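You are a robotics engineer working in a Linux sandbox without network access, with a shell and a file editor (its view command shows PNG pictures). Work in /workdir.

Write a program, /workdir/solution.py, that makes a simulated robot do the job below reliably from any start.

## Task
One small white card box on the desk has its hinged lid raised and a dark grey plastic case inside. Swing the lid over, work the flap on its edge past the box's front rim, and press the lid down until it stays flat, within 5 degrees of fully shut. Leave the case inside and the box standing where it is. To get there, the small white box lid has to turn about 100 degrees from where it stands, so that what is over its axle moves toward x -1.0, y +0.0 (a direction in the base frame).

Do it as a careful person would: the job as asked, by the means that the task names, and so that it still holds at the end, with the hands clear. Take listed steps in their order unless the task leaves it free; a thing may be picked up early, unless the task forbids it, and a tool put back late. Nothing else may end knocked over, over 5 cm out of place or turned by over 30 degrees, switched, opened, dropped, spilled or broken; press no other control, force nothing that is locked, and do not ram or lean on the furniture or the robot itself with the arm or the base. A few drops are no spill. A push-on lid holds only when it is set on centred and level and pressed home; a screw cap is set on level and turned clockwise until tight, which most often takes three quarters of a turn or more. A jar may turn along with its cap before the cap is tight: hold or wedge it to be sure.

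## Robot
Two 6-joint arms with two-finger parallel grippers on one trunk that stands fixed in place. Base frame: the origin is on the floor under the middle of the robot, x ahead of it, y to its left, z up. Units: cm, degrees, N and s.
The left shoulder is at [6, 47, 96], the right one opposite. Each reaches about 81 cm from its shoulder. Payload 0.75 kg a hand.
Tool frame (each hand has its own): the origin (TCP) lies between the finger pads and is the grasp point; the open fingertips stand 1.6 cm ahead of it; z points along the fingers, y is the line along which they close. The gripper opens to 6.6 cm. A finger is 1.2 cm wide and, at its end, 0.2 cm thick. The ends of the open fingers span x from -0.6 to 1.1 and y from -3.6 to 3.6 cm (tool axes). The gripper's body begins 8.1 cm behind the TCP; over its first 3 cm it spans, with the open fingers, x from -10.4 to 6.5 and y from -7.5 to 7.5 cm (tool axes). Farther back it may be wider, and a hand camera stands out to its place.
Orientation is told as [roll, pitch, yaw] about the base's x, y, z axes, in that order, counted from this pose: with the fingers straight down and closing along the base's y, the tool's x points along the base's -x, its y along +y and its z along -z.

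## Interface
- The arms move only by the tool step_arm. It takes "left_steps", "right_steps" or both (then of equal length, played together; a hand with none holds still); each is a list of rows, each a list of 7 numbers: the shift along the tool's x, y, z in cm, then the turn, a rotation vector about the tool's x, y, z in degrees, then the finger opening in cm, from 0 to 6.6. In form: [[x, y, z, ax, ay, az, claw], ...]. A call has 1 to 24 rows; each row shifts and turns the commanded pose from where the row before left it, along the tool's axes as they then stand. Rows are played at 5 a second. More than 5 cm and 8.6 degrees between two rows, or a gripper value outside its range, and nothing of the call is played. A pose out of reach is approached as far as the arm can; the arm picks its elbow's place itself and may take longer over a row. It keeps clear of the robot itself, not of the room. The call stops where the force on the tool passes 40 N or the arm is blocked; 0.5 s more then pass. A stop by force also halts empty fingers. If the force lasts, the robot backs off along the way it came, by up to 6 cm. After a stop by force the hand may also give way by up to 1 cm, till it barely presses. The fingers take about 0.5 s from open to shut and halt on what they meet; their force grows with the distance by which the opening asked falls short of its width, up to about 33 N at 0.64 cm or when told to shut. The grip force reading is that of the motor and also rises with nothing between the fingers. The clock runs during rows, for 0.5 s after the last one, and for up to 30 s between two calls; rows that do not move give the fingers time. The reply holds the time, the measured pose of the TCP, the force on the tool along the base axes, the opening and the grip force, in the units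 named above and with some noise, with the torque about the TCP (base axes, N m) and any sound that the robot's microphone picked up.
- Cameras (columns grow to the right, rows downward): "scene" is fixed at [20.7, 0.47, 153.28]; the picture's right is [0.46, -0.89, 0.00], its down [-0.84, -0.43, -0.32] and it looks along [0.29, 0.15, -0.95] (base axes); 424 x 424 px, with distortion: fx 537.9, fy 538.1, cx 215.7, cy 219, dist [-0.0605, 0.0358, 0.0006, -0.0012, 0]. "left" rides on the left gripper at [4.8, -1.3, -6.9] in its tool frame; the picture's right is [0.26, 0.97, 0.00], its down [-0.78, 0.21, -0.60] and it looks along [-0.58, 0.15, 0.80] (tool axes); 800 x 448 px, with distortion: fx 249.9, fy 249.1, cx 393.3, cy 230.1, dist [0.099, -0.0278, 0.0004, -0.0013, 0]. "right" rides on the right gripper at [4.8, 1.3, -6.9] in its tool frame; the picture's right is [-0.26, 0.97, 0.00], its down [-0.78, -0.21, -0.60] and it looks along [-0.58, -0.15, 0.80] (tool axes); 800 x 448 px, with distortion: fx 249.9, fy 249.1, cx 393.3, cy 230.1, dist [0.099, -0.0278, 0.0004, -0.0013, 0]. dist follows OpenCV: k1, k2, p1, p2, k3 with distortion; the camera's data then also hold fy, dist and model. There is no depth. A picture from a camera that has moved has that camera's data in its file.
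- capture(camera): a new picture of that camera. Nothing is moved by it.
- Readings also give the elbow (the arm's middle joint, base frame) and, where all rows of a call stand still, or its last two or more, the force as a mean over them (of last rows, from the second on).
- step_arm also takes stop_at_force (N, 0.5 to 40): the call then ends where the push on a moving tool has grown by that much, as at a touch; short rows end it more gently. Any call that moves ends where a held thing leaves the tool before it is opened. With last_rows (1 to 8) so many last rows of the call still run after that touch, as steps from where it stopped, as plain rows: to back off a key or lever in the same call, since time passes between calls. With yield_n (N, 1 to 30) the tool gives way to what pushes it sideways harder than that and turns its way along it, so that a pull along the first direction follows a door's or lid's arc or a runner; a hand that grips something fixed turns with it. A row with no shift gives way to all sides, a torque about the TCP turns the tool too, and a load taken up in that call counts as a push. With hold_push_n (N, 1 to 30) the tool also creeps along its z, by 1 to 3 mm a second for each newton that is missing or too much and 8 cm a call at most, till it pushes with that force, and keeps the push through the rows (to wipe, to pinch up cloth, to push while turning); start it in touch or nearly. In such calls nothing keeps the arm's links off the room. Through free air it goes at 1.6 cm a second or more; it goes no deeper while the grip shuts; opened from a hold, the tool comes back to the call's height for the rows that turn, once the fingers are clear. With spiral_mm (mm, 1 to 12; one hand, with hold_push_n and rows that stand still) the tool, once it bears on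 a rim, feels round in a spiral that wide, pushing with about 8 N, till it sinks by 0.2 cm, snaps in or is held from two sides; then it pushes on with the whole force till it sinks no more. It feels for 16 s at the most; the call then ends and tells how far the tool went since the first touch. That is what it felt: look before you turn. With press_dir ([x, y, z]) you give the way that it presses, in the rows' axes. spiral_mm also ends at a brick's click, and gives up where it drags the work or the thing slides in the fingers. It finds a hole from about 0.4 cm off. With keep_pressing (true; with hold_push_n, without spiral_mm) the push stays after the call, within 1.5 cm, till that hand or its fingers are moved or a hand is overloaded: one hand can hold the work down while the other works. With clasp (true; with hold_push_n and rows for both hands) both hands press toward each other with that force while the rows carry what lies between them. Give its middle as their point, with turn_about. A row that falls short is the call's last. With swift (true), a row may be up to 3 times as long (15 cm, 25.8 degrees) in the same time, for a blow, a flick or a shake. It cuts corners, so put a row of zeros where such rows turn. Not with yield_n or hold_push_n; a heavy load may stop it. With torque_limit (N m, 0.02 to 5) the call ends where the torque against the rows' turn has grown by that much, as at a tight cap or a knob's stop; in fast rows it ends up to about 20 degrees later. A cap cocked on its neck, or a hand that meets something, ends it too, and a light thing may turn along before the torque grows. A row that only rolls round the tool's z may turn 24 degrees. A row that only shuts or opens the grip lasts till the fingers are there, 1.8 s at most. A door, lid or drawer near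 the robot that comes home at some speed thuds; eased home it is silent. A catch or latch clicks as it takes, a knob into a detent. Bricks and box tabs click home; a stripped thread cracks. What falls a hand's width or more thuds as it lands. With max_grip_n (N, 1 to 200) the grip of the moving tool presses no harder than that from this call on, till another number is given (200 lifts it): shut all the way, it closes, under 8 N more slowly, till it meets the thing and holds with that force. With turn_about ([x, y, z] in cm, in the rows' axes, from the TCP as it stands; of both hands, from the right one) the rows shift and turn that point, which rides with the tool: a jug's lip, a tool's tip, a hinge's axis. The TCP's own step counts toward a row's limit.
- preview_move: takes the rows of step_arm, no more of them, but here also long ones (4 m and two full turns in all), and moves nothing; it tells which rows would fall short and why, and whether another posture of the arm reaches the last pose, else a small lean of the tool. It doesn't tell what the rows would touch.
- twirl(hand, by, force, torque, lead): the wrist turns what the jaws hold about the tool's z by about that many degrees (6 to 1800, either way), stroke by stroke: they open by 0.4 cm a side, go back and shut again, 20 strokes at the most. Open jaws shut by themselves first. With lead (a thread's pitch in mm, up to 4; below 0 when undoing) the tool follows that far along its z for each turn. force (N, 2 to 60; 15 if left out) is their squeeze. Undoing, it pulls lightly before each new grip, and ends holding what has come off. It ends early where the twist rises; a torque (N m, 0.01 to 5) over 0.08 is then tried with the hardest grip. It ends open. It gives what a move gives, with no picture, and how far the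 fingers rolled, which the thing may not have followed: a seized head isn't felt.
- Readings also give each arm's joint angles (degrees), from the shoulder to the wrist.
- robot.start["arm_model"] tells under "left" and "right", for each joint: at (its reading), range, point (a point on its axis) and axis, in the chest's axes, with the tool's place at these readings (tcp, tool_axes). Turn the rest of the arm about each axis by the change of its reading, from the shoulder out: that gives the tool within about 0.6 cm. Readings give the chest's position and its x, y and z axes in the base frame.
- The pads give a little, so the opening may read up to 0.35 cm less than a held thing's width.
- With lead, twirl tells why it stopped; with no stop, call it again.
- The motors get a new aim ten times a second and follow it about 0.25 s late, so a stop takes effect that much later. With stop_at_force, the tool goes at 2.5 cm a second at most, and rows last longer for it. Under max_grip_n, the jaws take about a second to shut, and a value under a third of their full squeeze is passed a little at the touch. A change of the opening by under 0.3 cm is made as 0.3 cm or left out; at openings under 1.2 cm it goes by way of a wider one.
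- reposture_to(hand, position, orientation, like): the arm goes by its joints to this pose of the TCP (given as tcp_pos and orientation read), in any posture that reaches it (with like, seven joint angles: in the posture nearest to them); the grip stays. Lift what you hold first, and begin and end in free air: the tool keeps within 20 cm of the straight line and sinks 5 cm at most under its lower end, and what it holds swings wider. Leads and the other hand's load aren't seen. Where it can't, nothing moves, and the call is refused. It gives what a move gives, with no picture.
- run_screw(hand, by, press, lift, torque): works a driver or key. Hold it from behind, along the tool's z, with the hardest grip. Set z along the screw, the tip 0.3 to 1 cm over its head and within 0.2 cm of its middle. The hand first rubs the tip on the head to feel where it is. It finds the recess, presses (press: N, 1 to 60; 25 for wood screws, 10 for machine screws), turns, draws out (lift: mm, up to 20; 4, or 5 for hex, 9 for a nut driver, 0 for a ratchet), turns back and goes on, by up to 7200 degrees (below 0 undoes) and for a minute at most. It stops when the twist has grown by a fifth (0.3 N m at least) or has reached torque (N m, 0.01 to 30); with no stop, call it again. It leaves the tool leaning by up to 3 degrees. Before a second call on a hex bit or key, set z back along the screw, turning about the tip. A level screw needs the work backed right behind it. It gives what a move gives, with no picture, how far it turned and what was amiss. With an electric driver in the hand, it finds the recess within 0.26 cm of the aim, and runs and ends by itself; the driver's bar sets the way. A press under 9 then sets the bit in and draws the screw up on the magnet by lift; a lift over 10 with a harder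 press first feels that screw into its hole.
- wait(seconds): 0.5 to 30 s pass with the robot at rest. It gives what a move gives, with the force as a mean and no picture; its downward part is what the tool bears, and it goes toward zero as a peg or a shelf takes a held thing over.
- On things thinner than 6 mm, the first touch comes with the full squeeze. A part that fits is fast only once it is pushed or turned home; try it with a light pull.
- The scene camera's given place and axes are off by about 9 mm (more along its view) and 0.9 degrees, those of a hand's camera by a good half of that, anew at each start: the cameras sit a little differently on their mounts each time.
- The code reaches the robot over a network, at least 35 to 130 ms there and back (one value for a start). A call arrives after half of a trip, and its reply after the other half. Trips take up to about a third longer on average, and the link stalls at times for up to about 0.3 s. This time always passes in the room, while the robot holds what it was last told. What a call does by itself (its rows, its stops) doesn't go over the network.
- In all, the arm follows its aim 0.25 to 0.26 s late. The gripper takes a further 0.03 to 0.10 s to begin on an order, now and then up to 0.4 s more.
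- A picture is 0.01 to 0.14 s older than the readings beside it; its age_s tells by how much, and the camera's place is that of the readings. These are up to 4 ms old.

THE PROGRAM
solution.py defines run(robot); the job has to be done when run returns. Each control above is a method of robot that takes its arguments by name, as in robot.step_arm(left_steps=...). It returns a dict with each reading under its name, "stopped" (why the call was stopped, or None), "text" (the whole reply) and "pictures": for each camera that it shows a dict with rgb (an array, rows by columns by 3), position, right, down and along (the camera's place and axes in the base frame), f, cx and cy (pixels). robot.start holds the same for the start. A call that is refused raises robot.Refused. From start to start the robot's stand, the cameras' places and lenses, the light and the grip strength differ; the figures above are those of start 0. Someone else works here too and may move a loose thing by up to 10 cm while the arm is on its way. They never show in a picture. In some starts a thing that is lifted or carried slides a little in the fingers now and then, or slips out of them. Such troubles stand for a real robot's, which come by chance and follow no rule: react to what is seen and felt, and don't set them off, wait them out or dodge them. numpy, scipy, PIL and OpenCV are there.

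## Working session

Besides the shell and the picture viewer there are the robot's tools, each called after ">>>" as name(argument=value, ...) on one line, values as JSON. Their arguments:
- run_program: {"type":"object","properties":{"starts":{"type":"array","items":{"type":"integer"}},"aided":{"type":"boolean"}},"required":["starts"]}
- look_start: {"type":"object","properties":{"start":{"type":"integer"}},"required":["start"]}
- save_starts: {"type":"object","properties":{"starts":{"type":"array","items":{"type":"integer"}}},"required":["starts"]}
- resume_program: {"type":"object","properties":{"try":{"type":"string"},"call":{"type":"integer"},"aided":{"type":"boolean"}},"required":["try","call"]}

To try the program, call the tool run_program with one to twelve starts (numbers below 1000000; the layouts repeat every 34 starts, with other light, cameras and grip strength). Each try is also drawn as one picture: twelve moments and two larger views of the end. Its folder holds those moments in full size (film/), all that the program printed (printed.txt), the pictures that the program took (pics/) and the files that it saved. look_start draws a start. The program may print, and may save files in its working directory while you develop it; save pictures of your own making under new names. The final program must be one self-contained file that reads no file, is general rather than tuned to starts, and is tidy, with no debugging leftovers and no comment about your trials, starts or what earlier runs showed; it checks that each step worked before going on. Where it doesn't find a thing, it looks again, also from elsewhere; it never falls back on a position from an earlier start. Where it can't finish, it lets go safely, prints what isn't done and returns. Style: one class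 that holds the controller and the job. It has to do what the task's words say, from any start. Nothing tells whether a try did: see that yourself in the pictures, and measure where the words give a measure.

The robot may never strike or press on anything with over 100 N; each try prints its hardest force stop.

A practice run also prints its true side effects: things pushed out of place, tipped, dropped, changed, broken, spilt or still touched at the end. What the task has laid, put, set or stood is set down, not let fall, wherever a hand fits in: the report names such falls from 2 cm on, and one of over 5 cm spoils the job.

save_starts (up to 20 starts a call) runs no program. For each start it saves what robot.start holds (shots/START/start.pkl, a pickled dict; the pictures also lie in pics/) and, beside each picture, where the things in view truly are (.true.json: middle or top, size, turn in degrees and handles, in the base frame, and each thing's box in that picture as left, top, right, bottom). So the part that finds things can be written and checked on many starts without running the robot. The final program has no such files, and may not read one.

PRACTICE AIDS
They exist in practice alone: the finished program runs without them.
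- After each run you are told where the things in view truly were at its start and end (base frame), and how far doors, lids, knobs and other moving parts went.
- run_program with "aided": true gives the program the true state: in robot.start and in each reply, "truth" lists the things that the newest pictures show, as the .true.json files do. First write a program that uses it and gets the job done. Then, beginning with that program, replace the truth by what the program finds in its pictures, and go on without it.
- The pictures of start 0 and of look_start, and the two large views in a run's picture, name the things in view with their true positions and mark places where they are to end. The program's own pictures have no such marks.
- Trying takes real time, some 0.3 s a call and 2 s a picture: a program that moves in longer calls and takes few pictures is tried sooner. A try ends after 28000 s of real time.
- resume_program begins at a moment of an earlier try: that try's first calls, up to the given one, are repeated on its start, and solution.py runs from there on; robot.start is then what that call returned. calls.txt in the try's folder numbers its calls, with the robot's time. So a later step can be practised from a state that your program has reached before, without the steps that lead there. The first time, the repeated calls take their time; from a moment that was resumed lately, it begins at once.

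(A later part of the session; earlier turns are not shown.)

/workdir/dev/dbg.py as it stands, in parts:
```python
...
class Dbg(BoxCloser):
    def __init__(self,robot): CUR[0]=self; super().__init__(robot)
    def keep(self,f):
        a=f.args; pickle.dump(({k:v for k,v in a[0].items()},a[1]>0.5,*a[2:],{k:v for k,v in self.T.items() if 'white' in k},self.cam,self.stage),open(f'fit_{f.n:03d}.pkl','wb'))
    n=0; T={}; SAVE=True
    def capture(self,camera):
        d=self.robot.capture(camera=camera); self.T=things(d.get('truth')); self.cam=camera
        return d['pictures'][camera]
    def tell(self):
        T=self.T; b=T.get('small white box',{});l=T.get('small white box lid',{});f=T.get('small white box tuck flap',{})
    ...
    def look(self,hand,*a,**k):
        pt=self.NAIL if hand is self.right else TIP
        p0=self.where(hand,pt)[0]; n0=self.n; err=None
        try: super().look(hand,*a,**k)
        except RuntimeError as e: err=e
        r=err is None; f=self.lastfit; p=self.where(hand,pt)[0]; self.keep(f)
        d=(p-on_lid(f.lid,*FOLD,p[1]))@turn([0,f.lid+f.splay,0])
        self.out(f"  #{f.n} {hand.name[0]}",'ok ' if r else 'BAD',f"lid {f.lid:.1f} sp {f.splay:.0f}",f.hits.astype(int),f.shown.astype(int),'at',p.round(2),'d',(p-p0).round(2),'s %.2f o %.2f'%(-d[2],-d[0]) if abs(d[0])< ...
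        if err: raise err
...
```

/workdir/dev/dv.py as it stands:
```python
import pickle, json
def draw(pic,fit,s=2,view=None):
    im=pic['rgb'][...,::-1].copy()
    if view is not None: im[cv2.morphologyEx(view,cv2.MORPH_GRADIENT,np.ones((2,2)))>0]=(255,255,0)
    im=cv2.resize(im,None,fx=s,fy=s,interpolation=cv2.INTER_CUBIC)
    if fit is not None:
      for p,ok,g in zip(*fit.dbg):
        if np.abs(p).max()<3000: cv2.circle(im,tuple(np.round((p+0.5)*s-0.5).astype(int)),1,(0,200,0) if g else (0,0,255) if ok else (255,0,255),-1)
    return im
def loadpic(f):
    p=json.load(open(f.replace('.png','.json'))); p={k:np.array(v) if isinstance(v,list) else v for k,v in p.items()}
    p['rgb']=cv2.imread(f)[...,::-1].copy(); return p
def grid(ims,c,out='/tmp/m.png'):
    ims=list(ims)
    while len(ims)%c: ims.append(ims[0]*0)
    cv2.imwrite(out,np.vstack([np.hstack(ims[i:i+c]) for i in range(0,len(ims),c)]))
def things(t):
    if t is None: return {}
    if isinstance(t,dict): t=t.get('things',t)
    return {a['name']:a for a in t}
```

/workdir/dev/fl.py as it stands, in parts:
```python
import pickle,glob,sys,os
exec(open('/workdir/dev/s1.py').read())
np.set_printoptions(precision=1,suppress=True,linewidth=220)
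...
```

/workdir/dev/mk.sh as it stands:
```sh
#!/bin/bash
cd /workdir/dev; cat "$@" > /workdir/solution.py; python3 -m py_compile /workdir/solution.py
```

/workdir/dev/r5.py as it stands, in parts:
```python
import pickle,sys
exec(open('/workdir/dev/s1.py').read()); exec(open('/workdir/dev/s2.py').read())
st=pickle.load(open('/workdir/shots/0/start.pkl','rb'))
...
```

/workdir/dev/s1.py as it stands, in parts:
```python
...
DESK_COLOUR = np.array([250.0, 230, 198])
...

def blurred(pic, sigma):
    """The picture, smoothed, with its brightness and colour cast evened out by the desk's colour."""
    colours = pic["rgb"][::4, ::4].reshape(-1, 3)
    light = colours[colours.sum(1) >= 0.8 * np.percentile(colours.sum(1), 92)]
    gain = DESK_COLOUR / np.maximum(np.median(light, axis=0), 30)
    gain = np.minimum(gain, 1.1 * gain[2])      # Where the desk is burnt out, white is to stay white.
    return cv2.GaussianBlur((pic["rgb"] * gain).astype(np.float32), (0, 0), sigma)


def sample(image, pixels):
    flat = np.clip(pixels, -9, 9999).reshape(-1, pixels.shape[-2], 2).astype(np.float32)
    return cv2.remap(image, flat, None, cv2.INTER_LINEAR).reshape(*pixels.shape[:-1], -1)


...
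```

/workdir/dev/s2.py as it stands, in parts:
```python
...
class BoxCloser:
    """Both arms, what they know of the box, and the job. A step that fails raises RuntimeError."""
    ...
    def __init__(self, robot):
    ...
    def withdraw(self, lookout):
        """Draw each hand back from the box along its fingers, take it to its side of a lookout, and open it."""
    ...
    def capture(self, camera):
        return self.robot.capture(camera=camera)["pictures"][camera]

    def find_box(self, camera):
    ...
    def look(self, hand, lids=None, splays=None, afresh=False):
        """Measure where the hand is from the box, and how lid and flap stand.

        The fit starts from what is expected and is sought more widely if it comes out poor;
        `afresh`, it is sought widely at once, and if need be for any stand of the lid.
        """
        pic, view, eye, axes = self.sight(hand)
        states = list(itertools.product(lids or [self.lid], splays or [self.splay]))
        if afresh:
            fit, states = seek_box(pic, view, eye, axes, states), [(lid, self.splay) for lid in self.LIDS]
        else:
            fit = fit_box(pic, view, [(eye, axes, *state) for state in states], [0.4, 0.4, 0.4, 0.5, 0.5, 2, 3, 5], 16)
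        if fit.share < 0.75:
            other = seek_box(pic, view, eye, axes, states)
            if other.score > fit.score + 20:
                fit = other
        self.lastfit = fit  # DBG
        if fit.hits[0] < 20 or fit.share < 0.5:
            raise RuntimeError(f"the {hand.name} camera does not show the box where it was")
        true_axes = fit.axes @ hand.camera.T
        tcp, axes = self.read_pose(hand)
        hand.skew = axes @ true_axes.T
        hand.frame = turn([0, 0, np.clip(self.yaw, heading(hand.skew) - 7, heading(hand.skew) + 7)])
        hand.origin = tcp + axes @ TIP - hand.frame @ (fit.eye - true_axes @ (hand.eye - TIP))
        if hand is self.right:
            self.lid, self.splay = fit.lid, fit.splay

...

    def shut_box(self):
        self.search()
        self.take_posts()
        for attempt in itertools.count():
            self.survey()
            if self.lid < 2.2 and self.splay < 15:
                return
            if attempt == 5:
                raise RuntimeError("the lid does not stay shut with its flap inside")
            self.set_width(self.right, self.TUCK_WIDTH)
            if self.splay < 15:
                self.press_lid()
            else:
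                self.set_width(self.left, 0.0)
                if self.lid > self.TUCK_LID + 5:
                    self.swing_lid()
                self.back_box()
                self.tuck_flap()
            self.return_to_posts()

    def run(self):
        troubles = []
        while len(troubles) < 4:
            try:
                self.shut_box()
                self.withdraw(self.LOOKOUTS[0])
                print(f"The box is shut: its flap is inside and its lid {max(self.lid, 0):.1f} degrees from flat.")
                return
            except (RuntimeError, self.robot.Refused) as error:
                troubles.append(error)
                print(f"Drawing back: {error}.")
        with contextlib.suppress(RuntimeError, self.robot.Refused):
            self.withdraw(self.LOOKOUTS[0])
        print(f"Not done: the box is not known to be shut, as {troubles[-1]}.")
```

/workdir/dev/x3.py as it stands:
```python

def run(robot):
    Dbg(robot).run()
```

View /tmp/m.png

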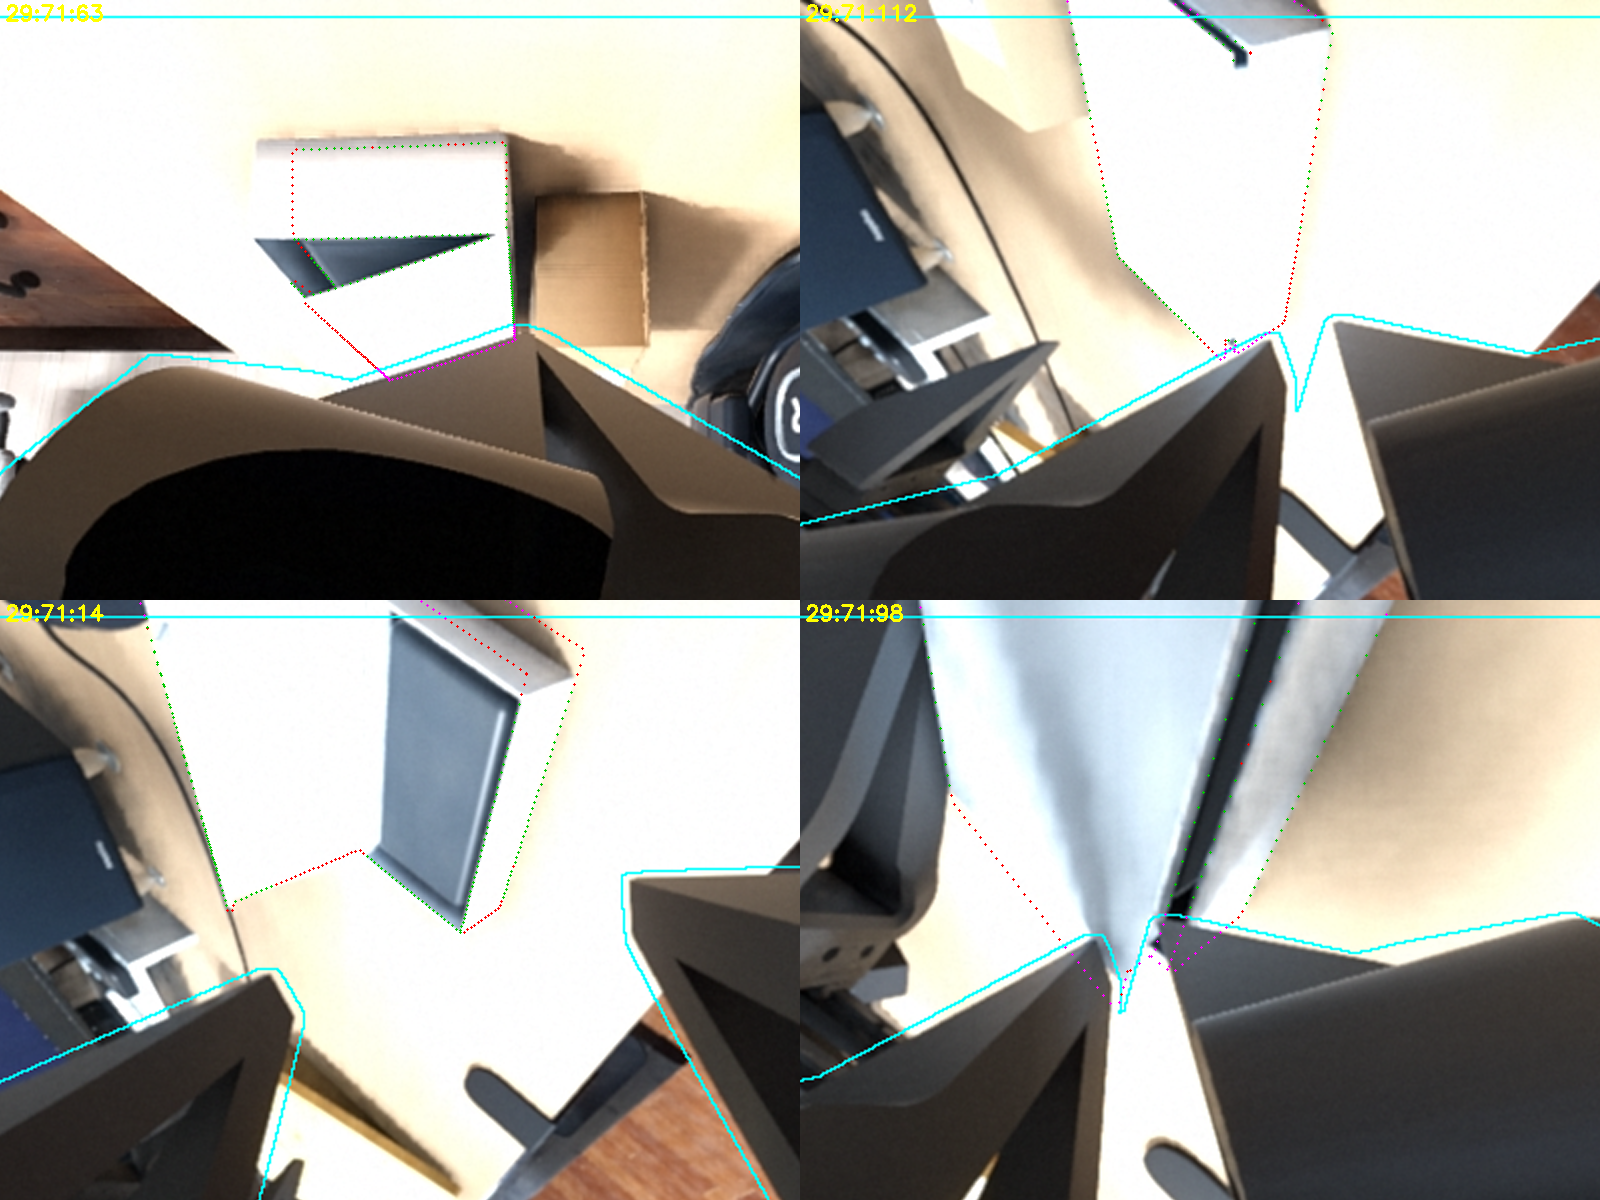

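```bash
cd /workdir; python3 - <<'E'
s=open('dev/s1.py').read()
old=s[s.index("def blurred"):s.index("def sample")]
new='''def desk_colour(pic):
    colours = pic["rgb"][::4, ::4].reshape(-1, 3)
    return np.median(colours[colours.sum(1) >= 0.8 * np.percentile(colours.sum(1), 92)], axis=0)


def blurred(pic, sigma):
    """The picture, smoothed, with its brightness and colour cast evened out by the desk's colour."""
    gain = DESK_COLOUR / np.maximum(desk_colour(pic), 30)
    gain = np.minimum(gain, 1.1 * gain[2])      # Where the desk is burnt out, white is to stay white.
    return cv2.GaussianBlur((pic["rgb"] * gain).astype(np.float32), (0, 0), sigma)


'''
s=s.replace(old,new); open('dev/s1.py','w').write(s)
s=open('dev/s2.py').read()
s=s.replace('''        return self.robot.capture(camera=camera)["pictures"][camera]
''','''        """A new picture. The exposure wavers, so if the desk is burnt out, the darkest of a few is kept."""
        pics = []
        while not pics or (len(pics) < 5 and desk_colour(pics[-1]).min() > 240):
            pics.append(self.robot.capture(camera=camera)["pictures"][camera])
        return min(pics, key=lambda pic: pic["rgb"].mean())
''')
s=s.replace("            if other.score > fit.score + 20:\n","            if other.score > fit.score + 20 and other.share > (0.6 if afresh else 0.8):\n")
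open('dev/s2.py','w').write(s)
s=open('dev/dbg.py').read()
s=s.replace('''    def __init__(self,robot): CUR[0]=self; super().__init__(robot)
''','''    def __init__(self,robot):
        CUR[0]=self; me=self
        class R:
            def __getattr__(s,k): return getattr(robot,k)
            def capture(s,camera):
                d=robot.capture(camera=camera); me.T=things(d.get('truth')); me.cam=camera; me.desk.append(int(desk_colour(d['pictures'][camera]).min())); return d
        self.desk=[]; super().__init__(R())
''')
s=s.replace('''        d=self.robot.capture(camera=camera); self.T=things(d.get('truth')); self.cam=camera
        return d['pictures'][camera]
''','''        self.desk=[]; return super().capture(camera)
''')
s=s.replace("'fits',self.n-n0,","'fits',self.n-n0,self.desk,")
open('dev/dbg.py','w').write(s)
E
dev/mk.sh s1.py s2.py dv.py dbg.py x3.py
```

```text
(no output)
```

>>> run_program(starts=[71], aided=true)

```text
start 71: the program ran to its end; ended at 160 s after 114 calls; force stops 0; side effects: none; picture: runs/030_start71/film.png
truly, at the start (base frame, cm): small white box lid middle [54.0, 6.1, 76.4], turned to 99.6 degrees (shut 0.0, open 150.0); small white box tuck flap middle [54.1, 6.1, 79.5], turned to -36.6 degrees (shut -40.0, open 20.0); board case middle [50.5, 6.0, 72.0], turned -90.0 degrees; small white box middle [50.4, 6.0, 71.9], turned -90.0 degrees; brown camera box middle [55.5, 5.1, 73.0], turned -91.0 degrees; brown camera box lid middle [57.0, 5.1, 73.0], turned to -0.0 degrees (shut 0.0, open 150.0); right ear cup middle [66.7, 3.1, 75.6], turned to 0.0 degrees (shut 0.0, open 25.0); headphones middle [69.6, -3.9, 74.4], turned -90.0 degrees; desk crank middle [40.7, 9.6, 60.2], turned to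 -0.0 degrees (shut 0.0, open 14400.0); left ear cup middle [72.5, 3.1, 75.6], turned to -0.0 degrees (shut 0.0, open -25.0); computer mouse middle [45.8, 35.5, 59.0], turned -77.0 degrees; headphone pouch middle [74.5, 0.9, 71.2], turned -90.0 degrees; mouse mat middle [48.9, 35.4, 56.9], turned -90.0 degrees
truly, at the end (base frame, cm): small white box lid middle [50.9, 6.0, 73.3], turned to -0.0 degrees (shut 0.0, open 150.0); small white box middle [50.9, 6.0, 71.9], turned -87.0 degrees; brown camera box middle [55.6, 5.1, 73.0], turned -88.0 degrees; brown camera box lid middle [57.1, 5.2, 73.0], turned to -0.0 degrees (shut 0.0, open 150.0); computer mouse middle [45.8, 35.5, 59.0], turned -77.0 degrees; desk crank middle [40.7, 9.6, 60.2], turned to -0.0 degrees (shut 0.0, open 14400.0)
truly, parts that move: small white box lid turns from 0 (shut) to 150 (open) degrees: 99.6 at the start, -0 to 99.6 on the way, -0 at the end; small white box tuck flap turns from -40 (shut) to 20 (open) degrees: -36.6 at the start, -36.9 to 20 on the way, -0.2 at the end; brown camera box lid turns from 0 (shut) to 150 (open) degrees: -0 at the start, -0 to -0 on the way, -0 at the end; right ear cup turns from 0 (shut) to 25 (open) degrees: 0 at the start, 0 to 0 on the way, 0 at the end; desk crank turns from 0 (shut) to 14400 (open) degrees: -0 at the start, -0 to -0 on the way, -0 at the end; left ear cup turns from 0 (shut) to -25 (open) degrees: -0 at the start, -0 to -0 on the way, -0 at the end; right key slides from 0 (shut) to 4 (open) mm: -0 at the start, -0 to -0 on the way, -0 at the end; down key slides from 0 (shut) to 4 (open) mm: -0 at the start, -0 to -0 on the way, -0 at the end
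right stance 1; surve  99.6/37 (99.6/-36.6); swing  20.3/37 (20.6/-36.9); tuck_  15.6/-17 (14.1/20.0); [ ([69, 116, 0], [77, 117, 2]) ([74, 83, 2], [76, 84, 43]) ] surve  6.6/-3 (6.4/4.3); surve  -0.6/-3 (-0.0/-0.2); The box is shut: its flap is inside and its lid 0.0 degrees from flat.
```

```bash
cd /workdir; grep "#" runs/030_start71/log.txt | cut -c1-235 | sed -e 's/  */ /g'
```

```text
 #8 r ok lid 98.7 sp 40 [155 20 41] [164 29 41] at [-8.07 -5.28 10.83] d [ 0.06 -1.21 -0.42] skew [0.3 0.3 0.6] fits 8 [254, 237] TRUE [50.4, 6.0, 71.9] -90.0 lid 99.6 splay 36.6
 #16 l ok lid 99.2 sp 33 [136 94 18] [147 94 19] at [-1.3 10.93 12.62] d [-0.18 0.93 0.68] skew [1.5 1.5 1. ] fits 8 [219] TRUE [50.4, 6.0, 71.9] -90.0 lid 99.6 splay 36.6
 #22 r ok lid 99.6 sp 37 [121 28 33] [135 28 34] at [-7.77 -4.32 5.96] d [0.46 0.11 0.27] skew [0.7 0.5 1.5] fits 8 [223] TRUE [50.4, 6.0, 71.9] -90.0 lid 99.6 splay 36.6
 #32 l ok lid 99.0 sp 40 [128 39 43] [147 39 43] at [-0.94 10.08 7.03] d [0.06 0.17 0.07] skew [1.3 1.3 0.8] fits 8 [222] TRUE [50.4, 6.0, 71.9] -90.0 lid 99.6 splay 36.6
 #43 l ok lid 101.3 sp 37 [104 12 0] [123 12 0] at [5.81 7.97 6.9 ] d [ 0.2 -0.17 -0.14] skew [1.9 0.3 2.4] fits 9 [229] TRUE [50.4, 6.0, 71.9] -90.0 lid 99.6 splay 36.6
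 #44 r ok lid 32.7 sp 32 [110 35 18] [118 62 45] at [-7.8 -4.49 5.61] d [ 0.05 -0.04 -0.08] skew [0.2 0.6 1.1] fits 9 [254, 240] TRUE [50.4, 6.1, 71.9] -90.0 lid 32.5 splay 36.8
 #53 r ok lid 22.7 sp 36 [102 59 29] [107 72 42] at [-7.8 -4.5 5.51] d [ 0.03 -0. 0.01] skew [-0. 0.5 1.1] fits 1 [232] TRUE [50.4, 6.1, 71.9] -90.0 lid 22.8 splay 36.9
 #54 r ok lid 20.3 sp 37 [100 58 31] [105 72 40] at [-7.79 -4.49 5.46] d [ 0.02 0.02 -0.03] skew [-0.1 0.5 1.1] fits 1 [250, 238] TRUE [50.4, 6.1, 71.9] -90.0 lid 20.6 splay 36.9
 #55 l ok lid 20.4 sp 37 [80 33 0] [90 38 6] at [3.54 6.83 6.62] d [ 0.06 -0.03 -0.07] skew [1.7 0. 2.7] fits 1 [244, 225] TRUE [50.4, 6.1, 71.9] -90.0 lid 20.3 splay 36.9
 #56 r ok lid 20.0 sp 37 [101 43 31] [105 72 41] at [-7.77 -4.48 5.38] d [ 0.04 0.02 -0.03] skew [0.1 0.5 1.1] fits 1 [249, 252, 246, 247, 244] TRUE [50.4, 6.1, 71.9] -90.0 lid 20.3 splay 36.9
 #57 r ok lid 20.0 sp 36 [101 46 31] [106 72 39] at [-7.78 -4.48 5.35] d [0. 0.02 0.01] skew [0.2 0.6 1.2] fits 1 [242, 243, 242, 246, 249] TRUE [50.4, 6.1, 71.9] -90.0 lid 20.3 splay 36.9
 #58 r ok lid 20.0 sp 37 [100 48 31] [105 73 39] at [-7.8 -4.41 5.36] d [-0.04 0.08 0.03] skew [0.3 0.5 1.8] fits 1 [238] TRUE [50.3, 6.0, 71.9] -89.0 lid 20.3 splay 36.9
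 #59 r ok lid 20.1 sp 37 [60 28 23] [73 45 33] at [-5.55 0.42 5.1 ] d [-0.02 -0.07 -0.15] skew [0.4 0.1 1.9] fits 9 [254, 250, 253, 228] TRUE [50.3, 6.0, 71.9] -89.0 lid 20.3 splay 36.9
 #68 r ok lid 20.2 sp 36 [45 23 18] [60 39 28] at [-4.3 2.58 4.55] d [-0.06 0.02 -0.06] s 1.61 o 0.98 skew [ 0.4 -0.2 1.7] fits 9 [243, 247, 245, 233] TRUE [50.3, 6.0, 71.9] -89.0 lid 20.3 splay 36.9
 #77 r ok lid 20.3 sp 37 [46 22 20] [59 36 22] at [-3.38 3.1 4.42] d [-0.01 0.03 0.04] s 0.93 o 0.34 skew [ 0.5 -0.4 1.6] fits 1 [243, 246, 253, 239] TRUE [50.3, 6.0, 71.9] -89.0 lid 20.3 splay 36.9
 #78 r ok lid 21.4 sp 24 [45 27 19] [56 36 20] at [-2.79 3.43 4.26] d [-0.07 0.05 -0.01] s 0.63 o -0.05 skew [ 0.6 -0.7 1.2] fits 1 [226] TRUE [50.3, 6.0, 71.9] -89.0 lid 19.7 splay 14.2
 #79 r ok lid 14.3 sp -1 [40 22 21] [52 38 21] at [-2.74 3.37 3.83] d [-0.04 -0.07 0.02] s 0.24 o 0.10 skew [ 0.6 -0.9 1.8] fits 9 [241, 247, 232] TRUE [50.4, 6.0, 71.9] -89.0 lid 14.3 splay 1.7
 #88 r ok lid 16.3 sp 6 [38 22 20] [52 38 20] at [-2.75 3.45 3.84] d [-0.17 0.08 0.02] s 0.45 o 0.04 skew [ 0.7 -1. 1.7] fits 9 [233] TRUE [50.6, 6.0, 71.9] -89.0 lid 14.3 splay 2.1
 #97 r ok lid 14.8 sp -0 [38 19 21] [52 37 21] at [-2.73 3.41 3.85] d [-0.18 -0.12 -0.02] s 0.27 o 0.09 skew [ 0.7 -0.9 1.1] fits 9 [236] TRUE [50.7, 6.1, 72.0] -90.0 lid 14.5 splay 1.7
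 #106 r ok lid 15.8 sp 4 [45 25 21] [52 38 21] at [-2.74 3.51 3.79] d [-0.16 0.04 -0.04] s 0.44 o 0.04 skew [ 0.7 -0.3 0.4] fits 1 [220] TRUE [50.8, 6.1, 72.0] -90.0 lid 13.6 splay 0.7
 #107 r ok lid 19.0 sp -17 [41 24 20] [52 35 21] at [-2.53 3.53 3.7 ] d [-0.07 -0.04 -0.04] s 0.81 o 0.05 skew [ 0.8 -0. -0.1] fits 1 [235] TRUE [50.8, 6.1, 72.0] -91.0 lid 17.3 splay -20.0
 #108 r ok lid 15.6 sp -17 [43 25 21] [50 36 21] at [-2.61 3.48 3.36] d [-0.05 0.21 0.05] s 0.81 o 0.07 skew [ 0.9 -0.6 2.1] fits 1 [230] TRUE [51.0, 6.0, 71.9] -89.0 lid 14.1 splay -20.0
 #116 r ok lid 6.6 sp -16 [51 61 0] [65 68 3] at [-8.08 -3.95 6.38] d [-0.05 0.35 0.3 ] skew [0.9 0.7 4.5] fits 8 [254, 238] TRUE [51.0, 5.9, 71.9] -87.0 lid 6.4 splay -4.3
 #118 l ok lid 6.0 sp -16 [ 69 118 0] [ 75 132 1] at [-1.4 10.23 7.15] d [-0.24 0.17 -0. ] skew [1.2 1.2 3.4] fits 8 [232] TRUE [51.0, 5.9, 71.9] -87.0 lid 6.4 splay -4.3
 #127 r ok lid 5.8 sp -3 [30 39 0] [30 39 0] at [-2.39 0.28 4.15] d [ 0.06 -0.3 -0.34] s -0.99 o -0.29 skew [1.1 0.7 3.9] fits 1 [224] TRUE [51.0, 5.9, 71.9] -87.0 lid 6.4 splay -4.3
 #128 r ok lid 2.3 sp -3 [27 37 0] [27 37 0] at [-1.99 0.4 3.16] d [ 0.01 -0.06 0.05] s -0.33 o -0.77 skew [1.1 0.7 3.7] fits 1 [221] TRUE [51.0, 5.9, 71.9] -87.0 lid 2.8 splay -2.3
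 #129 r ok lid -0.2 sp -3 [26 36 0] [26 36 0] at [-2.14 0.73 2.86] d [ 0.09 0.01 -0. ] s -0.26 o -0.64 skew [1.3 0.6 3.7] fits 1 [236] TRUE [50.9, 6.0, 71.9] -87.0 lid -0.0 splay 0.2
 #131 r ok lid -0.6 sp -3 [48 50 0] [50 52 0] at [-8.11 -3.51 6.39] d [-0.09 0.45 0.15] skew [0.8 2. 4.3] fits 8 [244, 246, 224] TRUE [50.9, 6.0, 71.9] -87.0 lid -0.0 splay 0.2
 #139 l ok lid 0.2 sp -3 [ 46 110 0] [ 51 110 0] at [-0.94 9.85 7.34] d [ 0.07 -0.03 -0.02] skew [1.6 1. 3.4] fits 8 [223] TRUE [50.9, 6.0, 71.9] -87.0 lid -0.0 splay 0.2
```

```bash
cd /workdir; cat dev/x6.py; dev/mk.sh s1.py s2.py dv.py dbg.py x6.py
```

```text
class Faulty(Dbg):
    done=set()
    def once(self,k):
        if k in self.done: return False
        self.done.add(k); return True
    def search(self):
        super().search(); print('found',self.place.round(1),round(self.yaw),end='; ')
        if self.once('a'):
            k=int(abs(self.robot.start['left_tcp_pos'][1])*100)%3
            self.place=self.place+[[-4,8,0],[0,-9,0],[5,5,0]][k]
            for h in (self.left,self.right): h.origin=self.place
    def back_box(self):
        if self.once('b'): raise RuntimeError('fault b')
        super().back_box()
    def push_flap(self,*a):
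        super().push_flap(*a)
        if a[1]<5.8 and self.once('c'): raise RuntimeError('fault c')
def run(robot):
    Faulty(robot).run()
```

>>> run_program(starts=[34,35,36], aided=true)

```text
start 34: the program ran to its end; ended at 230 s after 142 calls; force stops 0; side effects: none; picture: runs/031_start34/film.png
truly, at the start (base frame, cm): small white box lid middle [54.0, 6.1, 76.4], turned to 99.6 degrees (shut 0.0, open 150.0); small white box tuck flap middle [54.1, 6.1, 79.5], turned to -36.6 degrees (shut -40.0, open 20.0); board case middle [50.5, 6.0, 72.0], turned -90.0 degrees; small white box middle [50.4, 6.0, 71.9], turned -90.0 degrees; brown camera box middle [55.5, 5.1, 73.0], turned -91.0 degrees; brown camera box lid middle [57.0, 5.1, 73.0], turned to -0.0 degrees (shut 0.0, open 150.0); desk crank middle [40.7, 9.6, 60.2], turned to -0.0 degrees (shut 0.0, open 14400.0); right ear cup middle [66.7, 3.1, 75.6], turned to 0.0 degrees (shut 0.0, open 25.0); computer mouse middle [45.8, 35.5, 59.0], turned -77.0 degrees; mouse mat middle [48.9, 35.4, 56.9], turned -90.0 degrees; headphones middle [69.6, -3.9, 74.4], turned -90.0 degrees; left ear cup middle [72.5, 3.1, 75.6], turned to -0.0 degrees (shut 0.0, open -25.0)
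truly, at the end (base frame, cm): small white box lid middle [49.9, 6.5, 73.3], turned to -0.0 degrees (shut 0.0, open 150.0); small white box middle [49.9, 6.5, 71.9], turned -86.0 degrees; brown camera box middle [55.5, 5.1, 73.0], turned -91.0 degrees; brown camera box lid middle [57.0, 5.1, 73.0], turned to -0.0 degrees (shut 0.0, open 150.0); computer mouse middle [45.8, 35.5, 59.0], turned -77.0 degrees; desk crank middle [40.7, 9.6, 60.2], turned to -0.0 degrees (shut 0.0, open 14400.0)
truly, parts that move: small white box lid turns from 0 (shut) to 150 (open) degrees: 99.6 at the start, -0 to 99.6 on the way, -0 at the end; small white box tuck flap turns from -40 (shut) to 20 (open) degrees: -36.6 at the start, -36.9 to 19.3 on the way, -0.2 at the end; brown camera box lid turns from 0 (shut) to 150 (open) degrees: -0 at the start, -0 to -0 on the way, -0 at the end; desk crank turns from 0 (shut) to 14400 (open) degrees: -0 at the start, -0 to -0 on the way, -0 at the end; right ear cup turns from 0 (shut) to 25 (open) degrees: 0 at the start, 0 to 0 on the way, 0 at the end; left ear cup turns from 0 (shut) to -25 (open) degrees: -0 at the start, -0 to -0 on the way, -0 at the end; right key slides from 0 (shut) to 4 (open) mm: -0 at the start, -0 to -0 on the way, -0 at the end; left key slides from 0 (shut) to 4 (open) mm: -0 at the start, -0 to -0 on the way, -0 at the end
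found [51.5  5.9 69.7] -1; left stance 1; surve  99.3/37 (99.6/-36.6); swing  19.6/37 (19.4/-36.9); Drawing back: fault b.
found [51.5  6.  69.5] -1; right stance 1; left stance 1; surve  19.1/37 (19.0/-36.9); Drawing back: fault c.
found [51.3  6.1 69.8] 2; right stance 1; surve  11.8/37 (11.2/-36.8); tuck_  10.6/-20 (11.6/19.2); [ ([51, 124, 0], [59, 124, 0]) ([24, 85, 38], [64, 95, 40]) ] surve  3.1/-3 (1.4/1.2); surve  -0.4/-3 (-0.0/-0.2); The box is shut: its flap is inside and its lid 0.0 degrees from flat.

start 35: the program ran to its end; ended at 204 s after 132 calls; force stops 0; side effects: none; picture: runs/031_start35/film.png
truly, at the start (base frame, cm): small white box lid middle [49.0, -3.9, 76.4], turned to 99.6 degrees (shut 0.0, open 150.0); small white box tuck flap middle [49.1, -3.9, 79.5], turned to -36.6 degrees (shut -40.0, open 20.0); board case middle [45.5, -4.0, 72.0], turned -90.0 degrees; small white box middle [45.4, -4.0, 71.9], turned -90.0 degrees; brown camera box middle [50.5, -4.9, 73.0], turned -91.0 degrees; brown camera box lid middle [52.0, -4.9, 73.0], turned to -0.0 degrees (shut 0.0, open 150.0); headphones middle [64.6, -13.9, 74.4], turned -90.0 degrees; right ear cup middle [61.7, -6.9, 75.6], turned to 0.0 degrees (shut 0.0, open 25.0); desk crank middle [35.7, -0.4, 60.2], turned to -0.0 degrees (shut 0.0, open 14400.0); left ear cup middle [67.5, -6.9, 75.6], turned to -0.0 degrees (shut 0.0, open -25.0); headphone pouch middle [69.5, -9.1, 71.2], turned -90.0 degrees; computer mouse middle [40.8, 25.5, 59.0], turned -77.0 degrees; mouse mat middle [43.9, 25.4, 56.9], turned -90.0 degrees; right speaker grille middle [76.1, 18.3, 84.9], turned -91.0 degrees
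truly, at the end (base frame, cm): small white box lid middle [45.3, -3.7, 73.3], turned to -0.0 degrees (shut 0.0, open 150.0); brown camera box middle [50.5, -4.9, 73.0], turned -91.0 degrees; small white box middle [45.3, -3.7, 71.9], turned -86.0 degrees; brown camera box lid middle [52.0, -4.9, 73.0], turned to -0.0 degrees (shut 0.0, open 150.0); wooden writing slope middle [50.6, 52.4, 74.1], turned -89.0 degrees; headphones middle [64.6, -13.9, 74.4], turned -90.0 degrees; right ear cup middle [61.7, -6.9, 75.6], turned to 0.0 degrees (shut 0.0, open 25.0); computer mouse middle [40.8, 25.5, 59.0], turned -77.0 degrees; mouse mat middle [43.9, 25.4, 56.9], turned -90.0 degrees; right speaker grille middle [76.1, 18.3, 84.9], turned -91.0 degrees; left ear cup middle [67.5, -6.9, 75.6], turned to -0.0 degrees (shut 0.0, open -25.0)
truly, parts that move: small white box lid turns from 0 (shut) to 150 (open) degrees: 99.6 at the start, -0 to 99.6 on the way, -0 at the end; small white box tuck flap turns from -40 (shut) to 20 (open) degrees: -36.6 at the start, -36.9 to 20 on the way, -0.2 at the end; brown camera box lid turns from 0 (shut) to 150 (open) degrees: -0 at the start, -0 to -0 on the way, -0 at the end; right ear cup turns from 0 (shut) to 25 (open) degrees: 0 at the start, 0 to 0 on the way, 0 at the end; desk crank turns from 0 (shut) to 14400 (open) degrees: -0 at the start, -0 to -0 on the way, -0 at the end; left ear cup turns from 0 (shut) to -25 (open) degrees: -0 at the start, -0 to -0 on the way, -0 at the end; right key slides from 0 (shut) to 4 (open) mm: -0 at the start, -0 to -0 on the way, -0 at the end; down key slides from 0 (shut) to 4 (open) mm: -0 at the start, -0 to -0 on the way, -0 at the end
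found [44.3 -3.8 72.1] 1; left stance 1; surve  99.3/37 (99.6/-36.6); swing  20.8/38 (20.9/-36.9); Drawing back: fault b.
found [44.4 -3.7 71.8] 1; left stance 1; surve  19.9/37 (20.1/-36.9); Drawing back: fault c.
found [44.3 -3.5 72. ] 3; surve  11.7/37 (11.2/-36.9); tuck_  11.4/-20 (11.4/20.0); [ ([67, 115, 0], [69, 115, 1]) ([67, 81, 1], [69, 82, 41]) ] surve  4.4/-3 (3.4/2.7); surve  0.1/-3 (-0.0/-0.2); The box is shut: its flap is inside and its lid 0.1 degrees from flat.

start 36: the program ran to its end; ended at 234 s after 138 calls; force stops 0; side effects: none; picture: runs/031_start36/film.png
truly, at the start (base frame, cm): small white box lid middle [49.0, 1.1, 76.4], turned to 99.6 degrees (shut 0.0, open 150.0); small white box tuck flap middle [49.1, 1.1, 79.5], turned to -36.6 degrees (shut -40.0, open 20.0); board case middle [45.5, 1.0, 72.0], turned -90.0 degrees; brown camera box middle [50.5, 0.1, 73.0], turned -91.0 degrees; small white box middle [45.4, 1.0, 71.9], turned -90.0 degrees; brown camera box lid middle [52.0, 0.1, 73.0], turned to -0.0 degrees (shut 0.0, open 150.0); right ear cup middle [61.7, -1.9, 75.6], turned to 0.0 degrees (shut 0.0, open 25.0); headphones middle [64.6, -8.9, 74.4], turned -90.0 degrees; left ear cup middle [67.5, -1.9, 75.6], turned to -0.0 degrees (shut 0.0, open -25.0); desk crank middle [35.7, 4.6, 60.2], turned to -0.0 degrees (shut 0.0, open 14400.0); right speaker grille middle [76.1, 23.3, 84.9], turned -91.0 degrees; computer mouse middle [40.8, 30.5, 59.0], turned -77.0 degrees; headphone pouch middle [69.5, -4.2, 71.2], turned -90.0 degrees; mouse mat middle [43.9, 30.4, 56.9], turned -90.0 degrees
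truly, at the end (base frame, cm): small white box lid middle [44.7, 1.5, 73.3], turned to -0.0 degrees (shut 0.0, open 150.0); small white box middle [44.7, 1.5, 71.9], turned -91.0 degrees; brown camera box middle [50.5, 0.1, 73.0], turned -91.0 degrees; brown camera box lid middle [52.0, 0.1, 73.0], turned to -0.0 degrees (shut 0.0, open 150.0); computer mouse middle [40.8, 30.5, 59.0], turned -77.0 degrees; wooden writing slope middle [50.7, 57.4, 74.1], turned -89.0 degrees; headphones middle [64.6, -8.9, 74.4], turned -90.0 degrees; right speaker grille middle [76.1, 23.3, 84.9], turned -91.0 degrees; right ear cup middle [61.7, -1.9, 75.6], turned to 0.0 degrees (shut 0.0, open 25.0); mouse mat middle [43.9, 30.4, 56.9], turned -90.0 degrees
truly, parts that move: small white box lid turns from 0 (shut) to 150 (open) degrees: 99.6 at the start, -0 to 99.6 on the way, -0 at the end; small white box tuck flap turns from -40 (shut) to 20 (open) degrees: -36.6 at the start, -36.9 to 20 on the way, -0.2 at the end; brown camera box lid turns from 0 (shut) to 150 (open) degrees: -0 at the start, -0 to -0 on the way, -0 at the end; right ear cup turns from 0 (shut) to 25 (open) degrees: 0 at the start, 0 to 0 on the way, 0 at the end; left ear cup turns from 0 (shut) to -25 (open) degrees: -0 at the start, -0 to -0 on the way, -0 at the end; desk crank turns from 0 (shut) to 14400 (open) degrees: -0 at the start, -0 to -0 on the way, -0 at the end; right key slides from 0 (shut) to 4 (open) mm: -0 at the start, -0 to -0 on the way, -0 at the end; down key slides from 0 (shut) to 4 (open) mm: -0 at the start, -0 to -0 on the way, -0 at the end
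found [47.1  0.4 71. ] 0; Drawing back: the right camera does not show the box where it was.
found [47.1  0.4 71. ] 0; surve  99.5/37 (99.6/-36.6); swing  19.7/36 (19.6/-36.9); Drawing back: fault b.
found [47.3  0.2 70.5] 0; surve  18.2/37 (18.0/-36.9); Drawing back: fault c.
found [47.2  0.4 70.5] 1; surve  14.2/37 (13.5/-36.8); tuck_  12.3/-19 (12.2/20.0); [ ([65, 130, 0], [69, 130, 1]) ([65, 97, 2], [69, 97, 41]) ] surve  4.3/-3 (3.5/2.8); surve  0.3/-3 (-0.0/-0.2); The box is shut: its flap is inside and its lid 0.3 degrees from flat.
```

```bash
cd /workdir; python3 - <<'E'
s=open('dev/s2.py').read()
s=s.replace("""        troubles = []
        while len(troubles) < 4:
            try:
                self.shut_box()
                self.withdraw(self.LOOKOUTS[0])
                print(f"The box is shut: its flap is inside and its lid {max(self.lid, 0):.1f} degrees from flat.")
                return
            except (RuntimeError, self.robot.Refused) as error:
                troubles.append(error)
                print(f"Drawing back: {error}.")
        with contextlib.suppress(RuntimeError, self.robot.Refused):
""","""        faults, troubles = (RuntimeError, ValueError, self.robot.Refused), []
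        while len(troubles) < 5:
            try:
                self.shut_box()
                self.withdraw(self.LOOKOUTS[0])
                print(f"The box is shut: its flap is inside and its lid {max(self.lid, 0):.1f} degrees from flat.")
                return
            except faults as error:
                troubles.append(error)
                print(f"Drawing back: {error}.")
        with contextlib.suppress(*faults):
""")
s=s.replace("""    def shut_box(self):
""","""    def shut_box(self):
        \"\"\"Do the step that the box's state calls for and look again, till it is shut with the hands off it.\"\"\"
""")
s=s.replace("""    def run(self):
""","""    def run(self):
        \"\"\"Do the job; after a step that failed, draw back and begin again from what is seen.\"\"\"
""")
open('dev/s2.py','w').write(s)
E
cat > dev/final.sh <<'E'
#!/bin/bash
cd /workdir/dev
python3 - <<'P'
a=open('s1.py').read().rstrip('\n'); b=open('s2.py').read().strip('\n')
s=a+'\n\n\n'+b+'\n\n\ndef run(robot):\n    BoxCloser(robot).run()\n'
s=''.join(l for l in s.splitlines(True) if '# DBG' not in l and 'fit_fingers.dbg' not in l)
open('/workdir/solution.py','w').write(s)
P
python3 -m py_compile /workdir/solution.py
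E
chmod +x dev/final.sh; dev/final.sh; awk 'length>120{print FILENAME":"FNR": "length}' solution.py; python3 -m pyflakes solution.py; python3 -m pycodestyle --max-line-length=120 solution.py; grep -n -i "dbg\|debug\|open(\|pickle\|truth\|print" solution.py; wc solution.py; grep -n "#" solution.py | cut -c1-150
```

```text
774:                print(f"The box is shut: its flap is inside and its lid {max(self.lid, 0):.1f} degrees from flat.")
778:                print(f"Drawing back: {error}.")
781:        print(f"Not done: the box is not known to be shut, as {troubles[-1]}.")
  785  5161 41381 solution.py
18:HALF = np.array([3.1, 4.6, 1.292])      # half sizes of the tray
20:CARD = 0.1                              # thickness of the card
23:FOLD = (5.886, -0.066)                  # the flap's fold, along the lid and above it
25:RAISED, RIM_LID = 100.0, 10.0           # the lid when raised, and when the folded flap meets the rim
26:FLAT_LID = 1.2                          # the lid gets this low only with the flap inside
27:SPLAYED, TUCKED = 36.6, -3.0            # the flap's lean out of square when free, and when inside
32:# Points of a finger in tool axes, y counted outward from its pad.
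34:CORNER = np.array([0.82, 0.0, 1.5])     # the tip's corner on the camera's side
44:# ---------------------------------------------------------------- geometry
73:# ---------------------------------------------------------------- pictures
98:    gain = np.minimum(gain, 1.1 * gain[2])      # Where the desk is burnt out, white is to stay white.
171:# ---------------------------------------------------------------- the fingers in their camera
218:# ---------------------------------------------------------------- the box in a camera
243:        if index == 0:      # The back wall lies in shadow, so the card seems to end before it.
252:            # A rim stands out against the dark inside, unless the wall's inner face shows.
326:    # A lid that lies over the tray shows its white top; dark spots there count as misses.
371:# ---------------------------------------------------------------- the controller and the job
376:    LOOKOUTS = np.array([[36.0, 28, 98], [38, 15, 98], [42, 22, 103]])     # of the left hand, in the base frame
378:    TUCK_Y = 3.3                        # the flap is pushed nearly in line with the backing finger
381:    NAIL = finger_point(CORNER, 1, TUCK_WIDTH)      # the corner of the lower right finger that works the flap
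386:        # The left fingers come from the left, the right ones from the front and one above the other.
387:        # A hand checks its camera at its perch, watches from its post, and must reach its far places.
396:    # ------------------------------------------------------------ arms
543:    # ------------------------------------------------------------ looking
630:    # ------------------------------------------------------------ the job
python3.13: No module named pyflakes
python3.13: No module named pycodestyle
```

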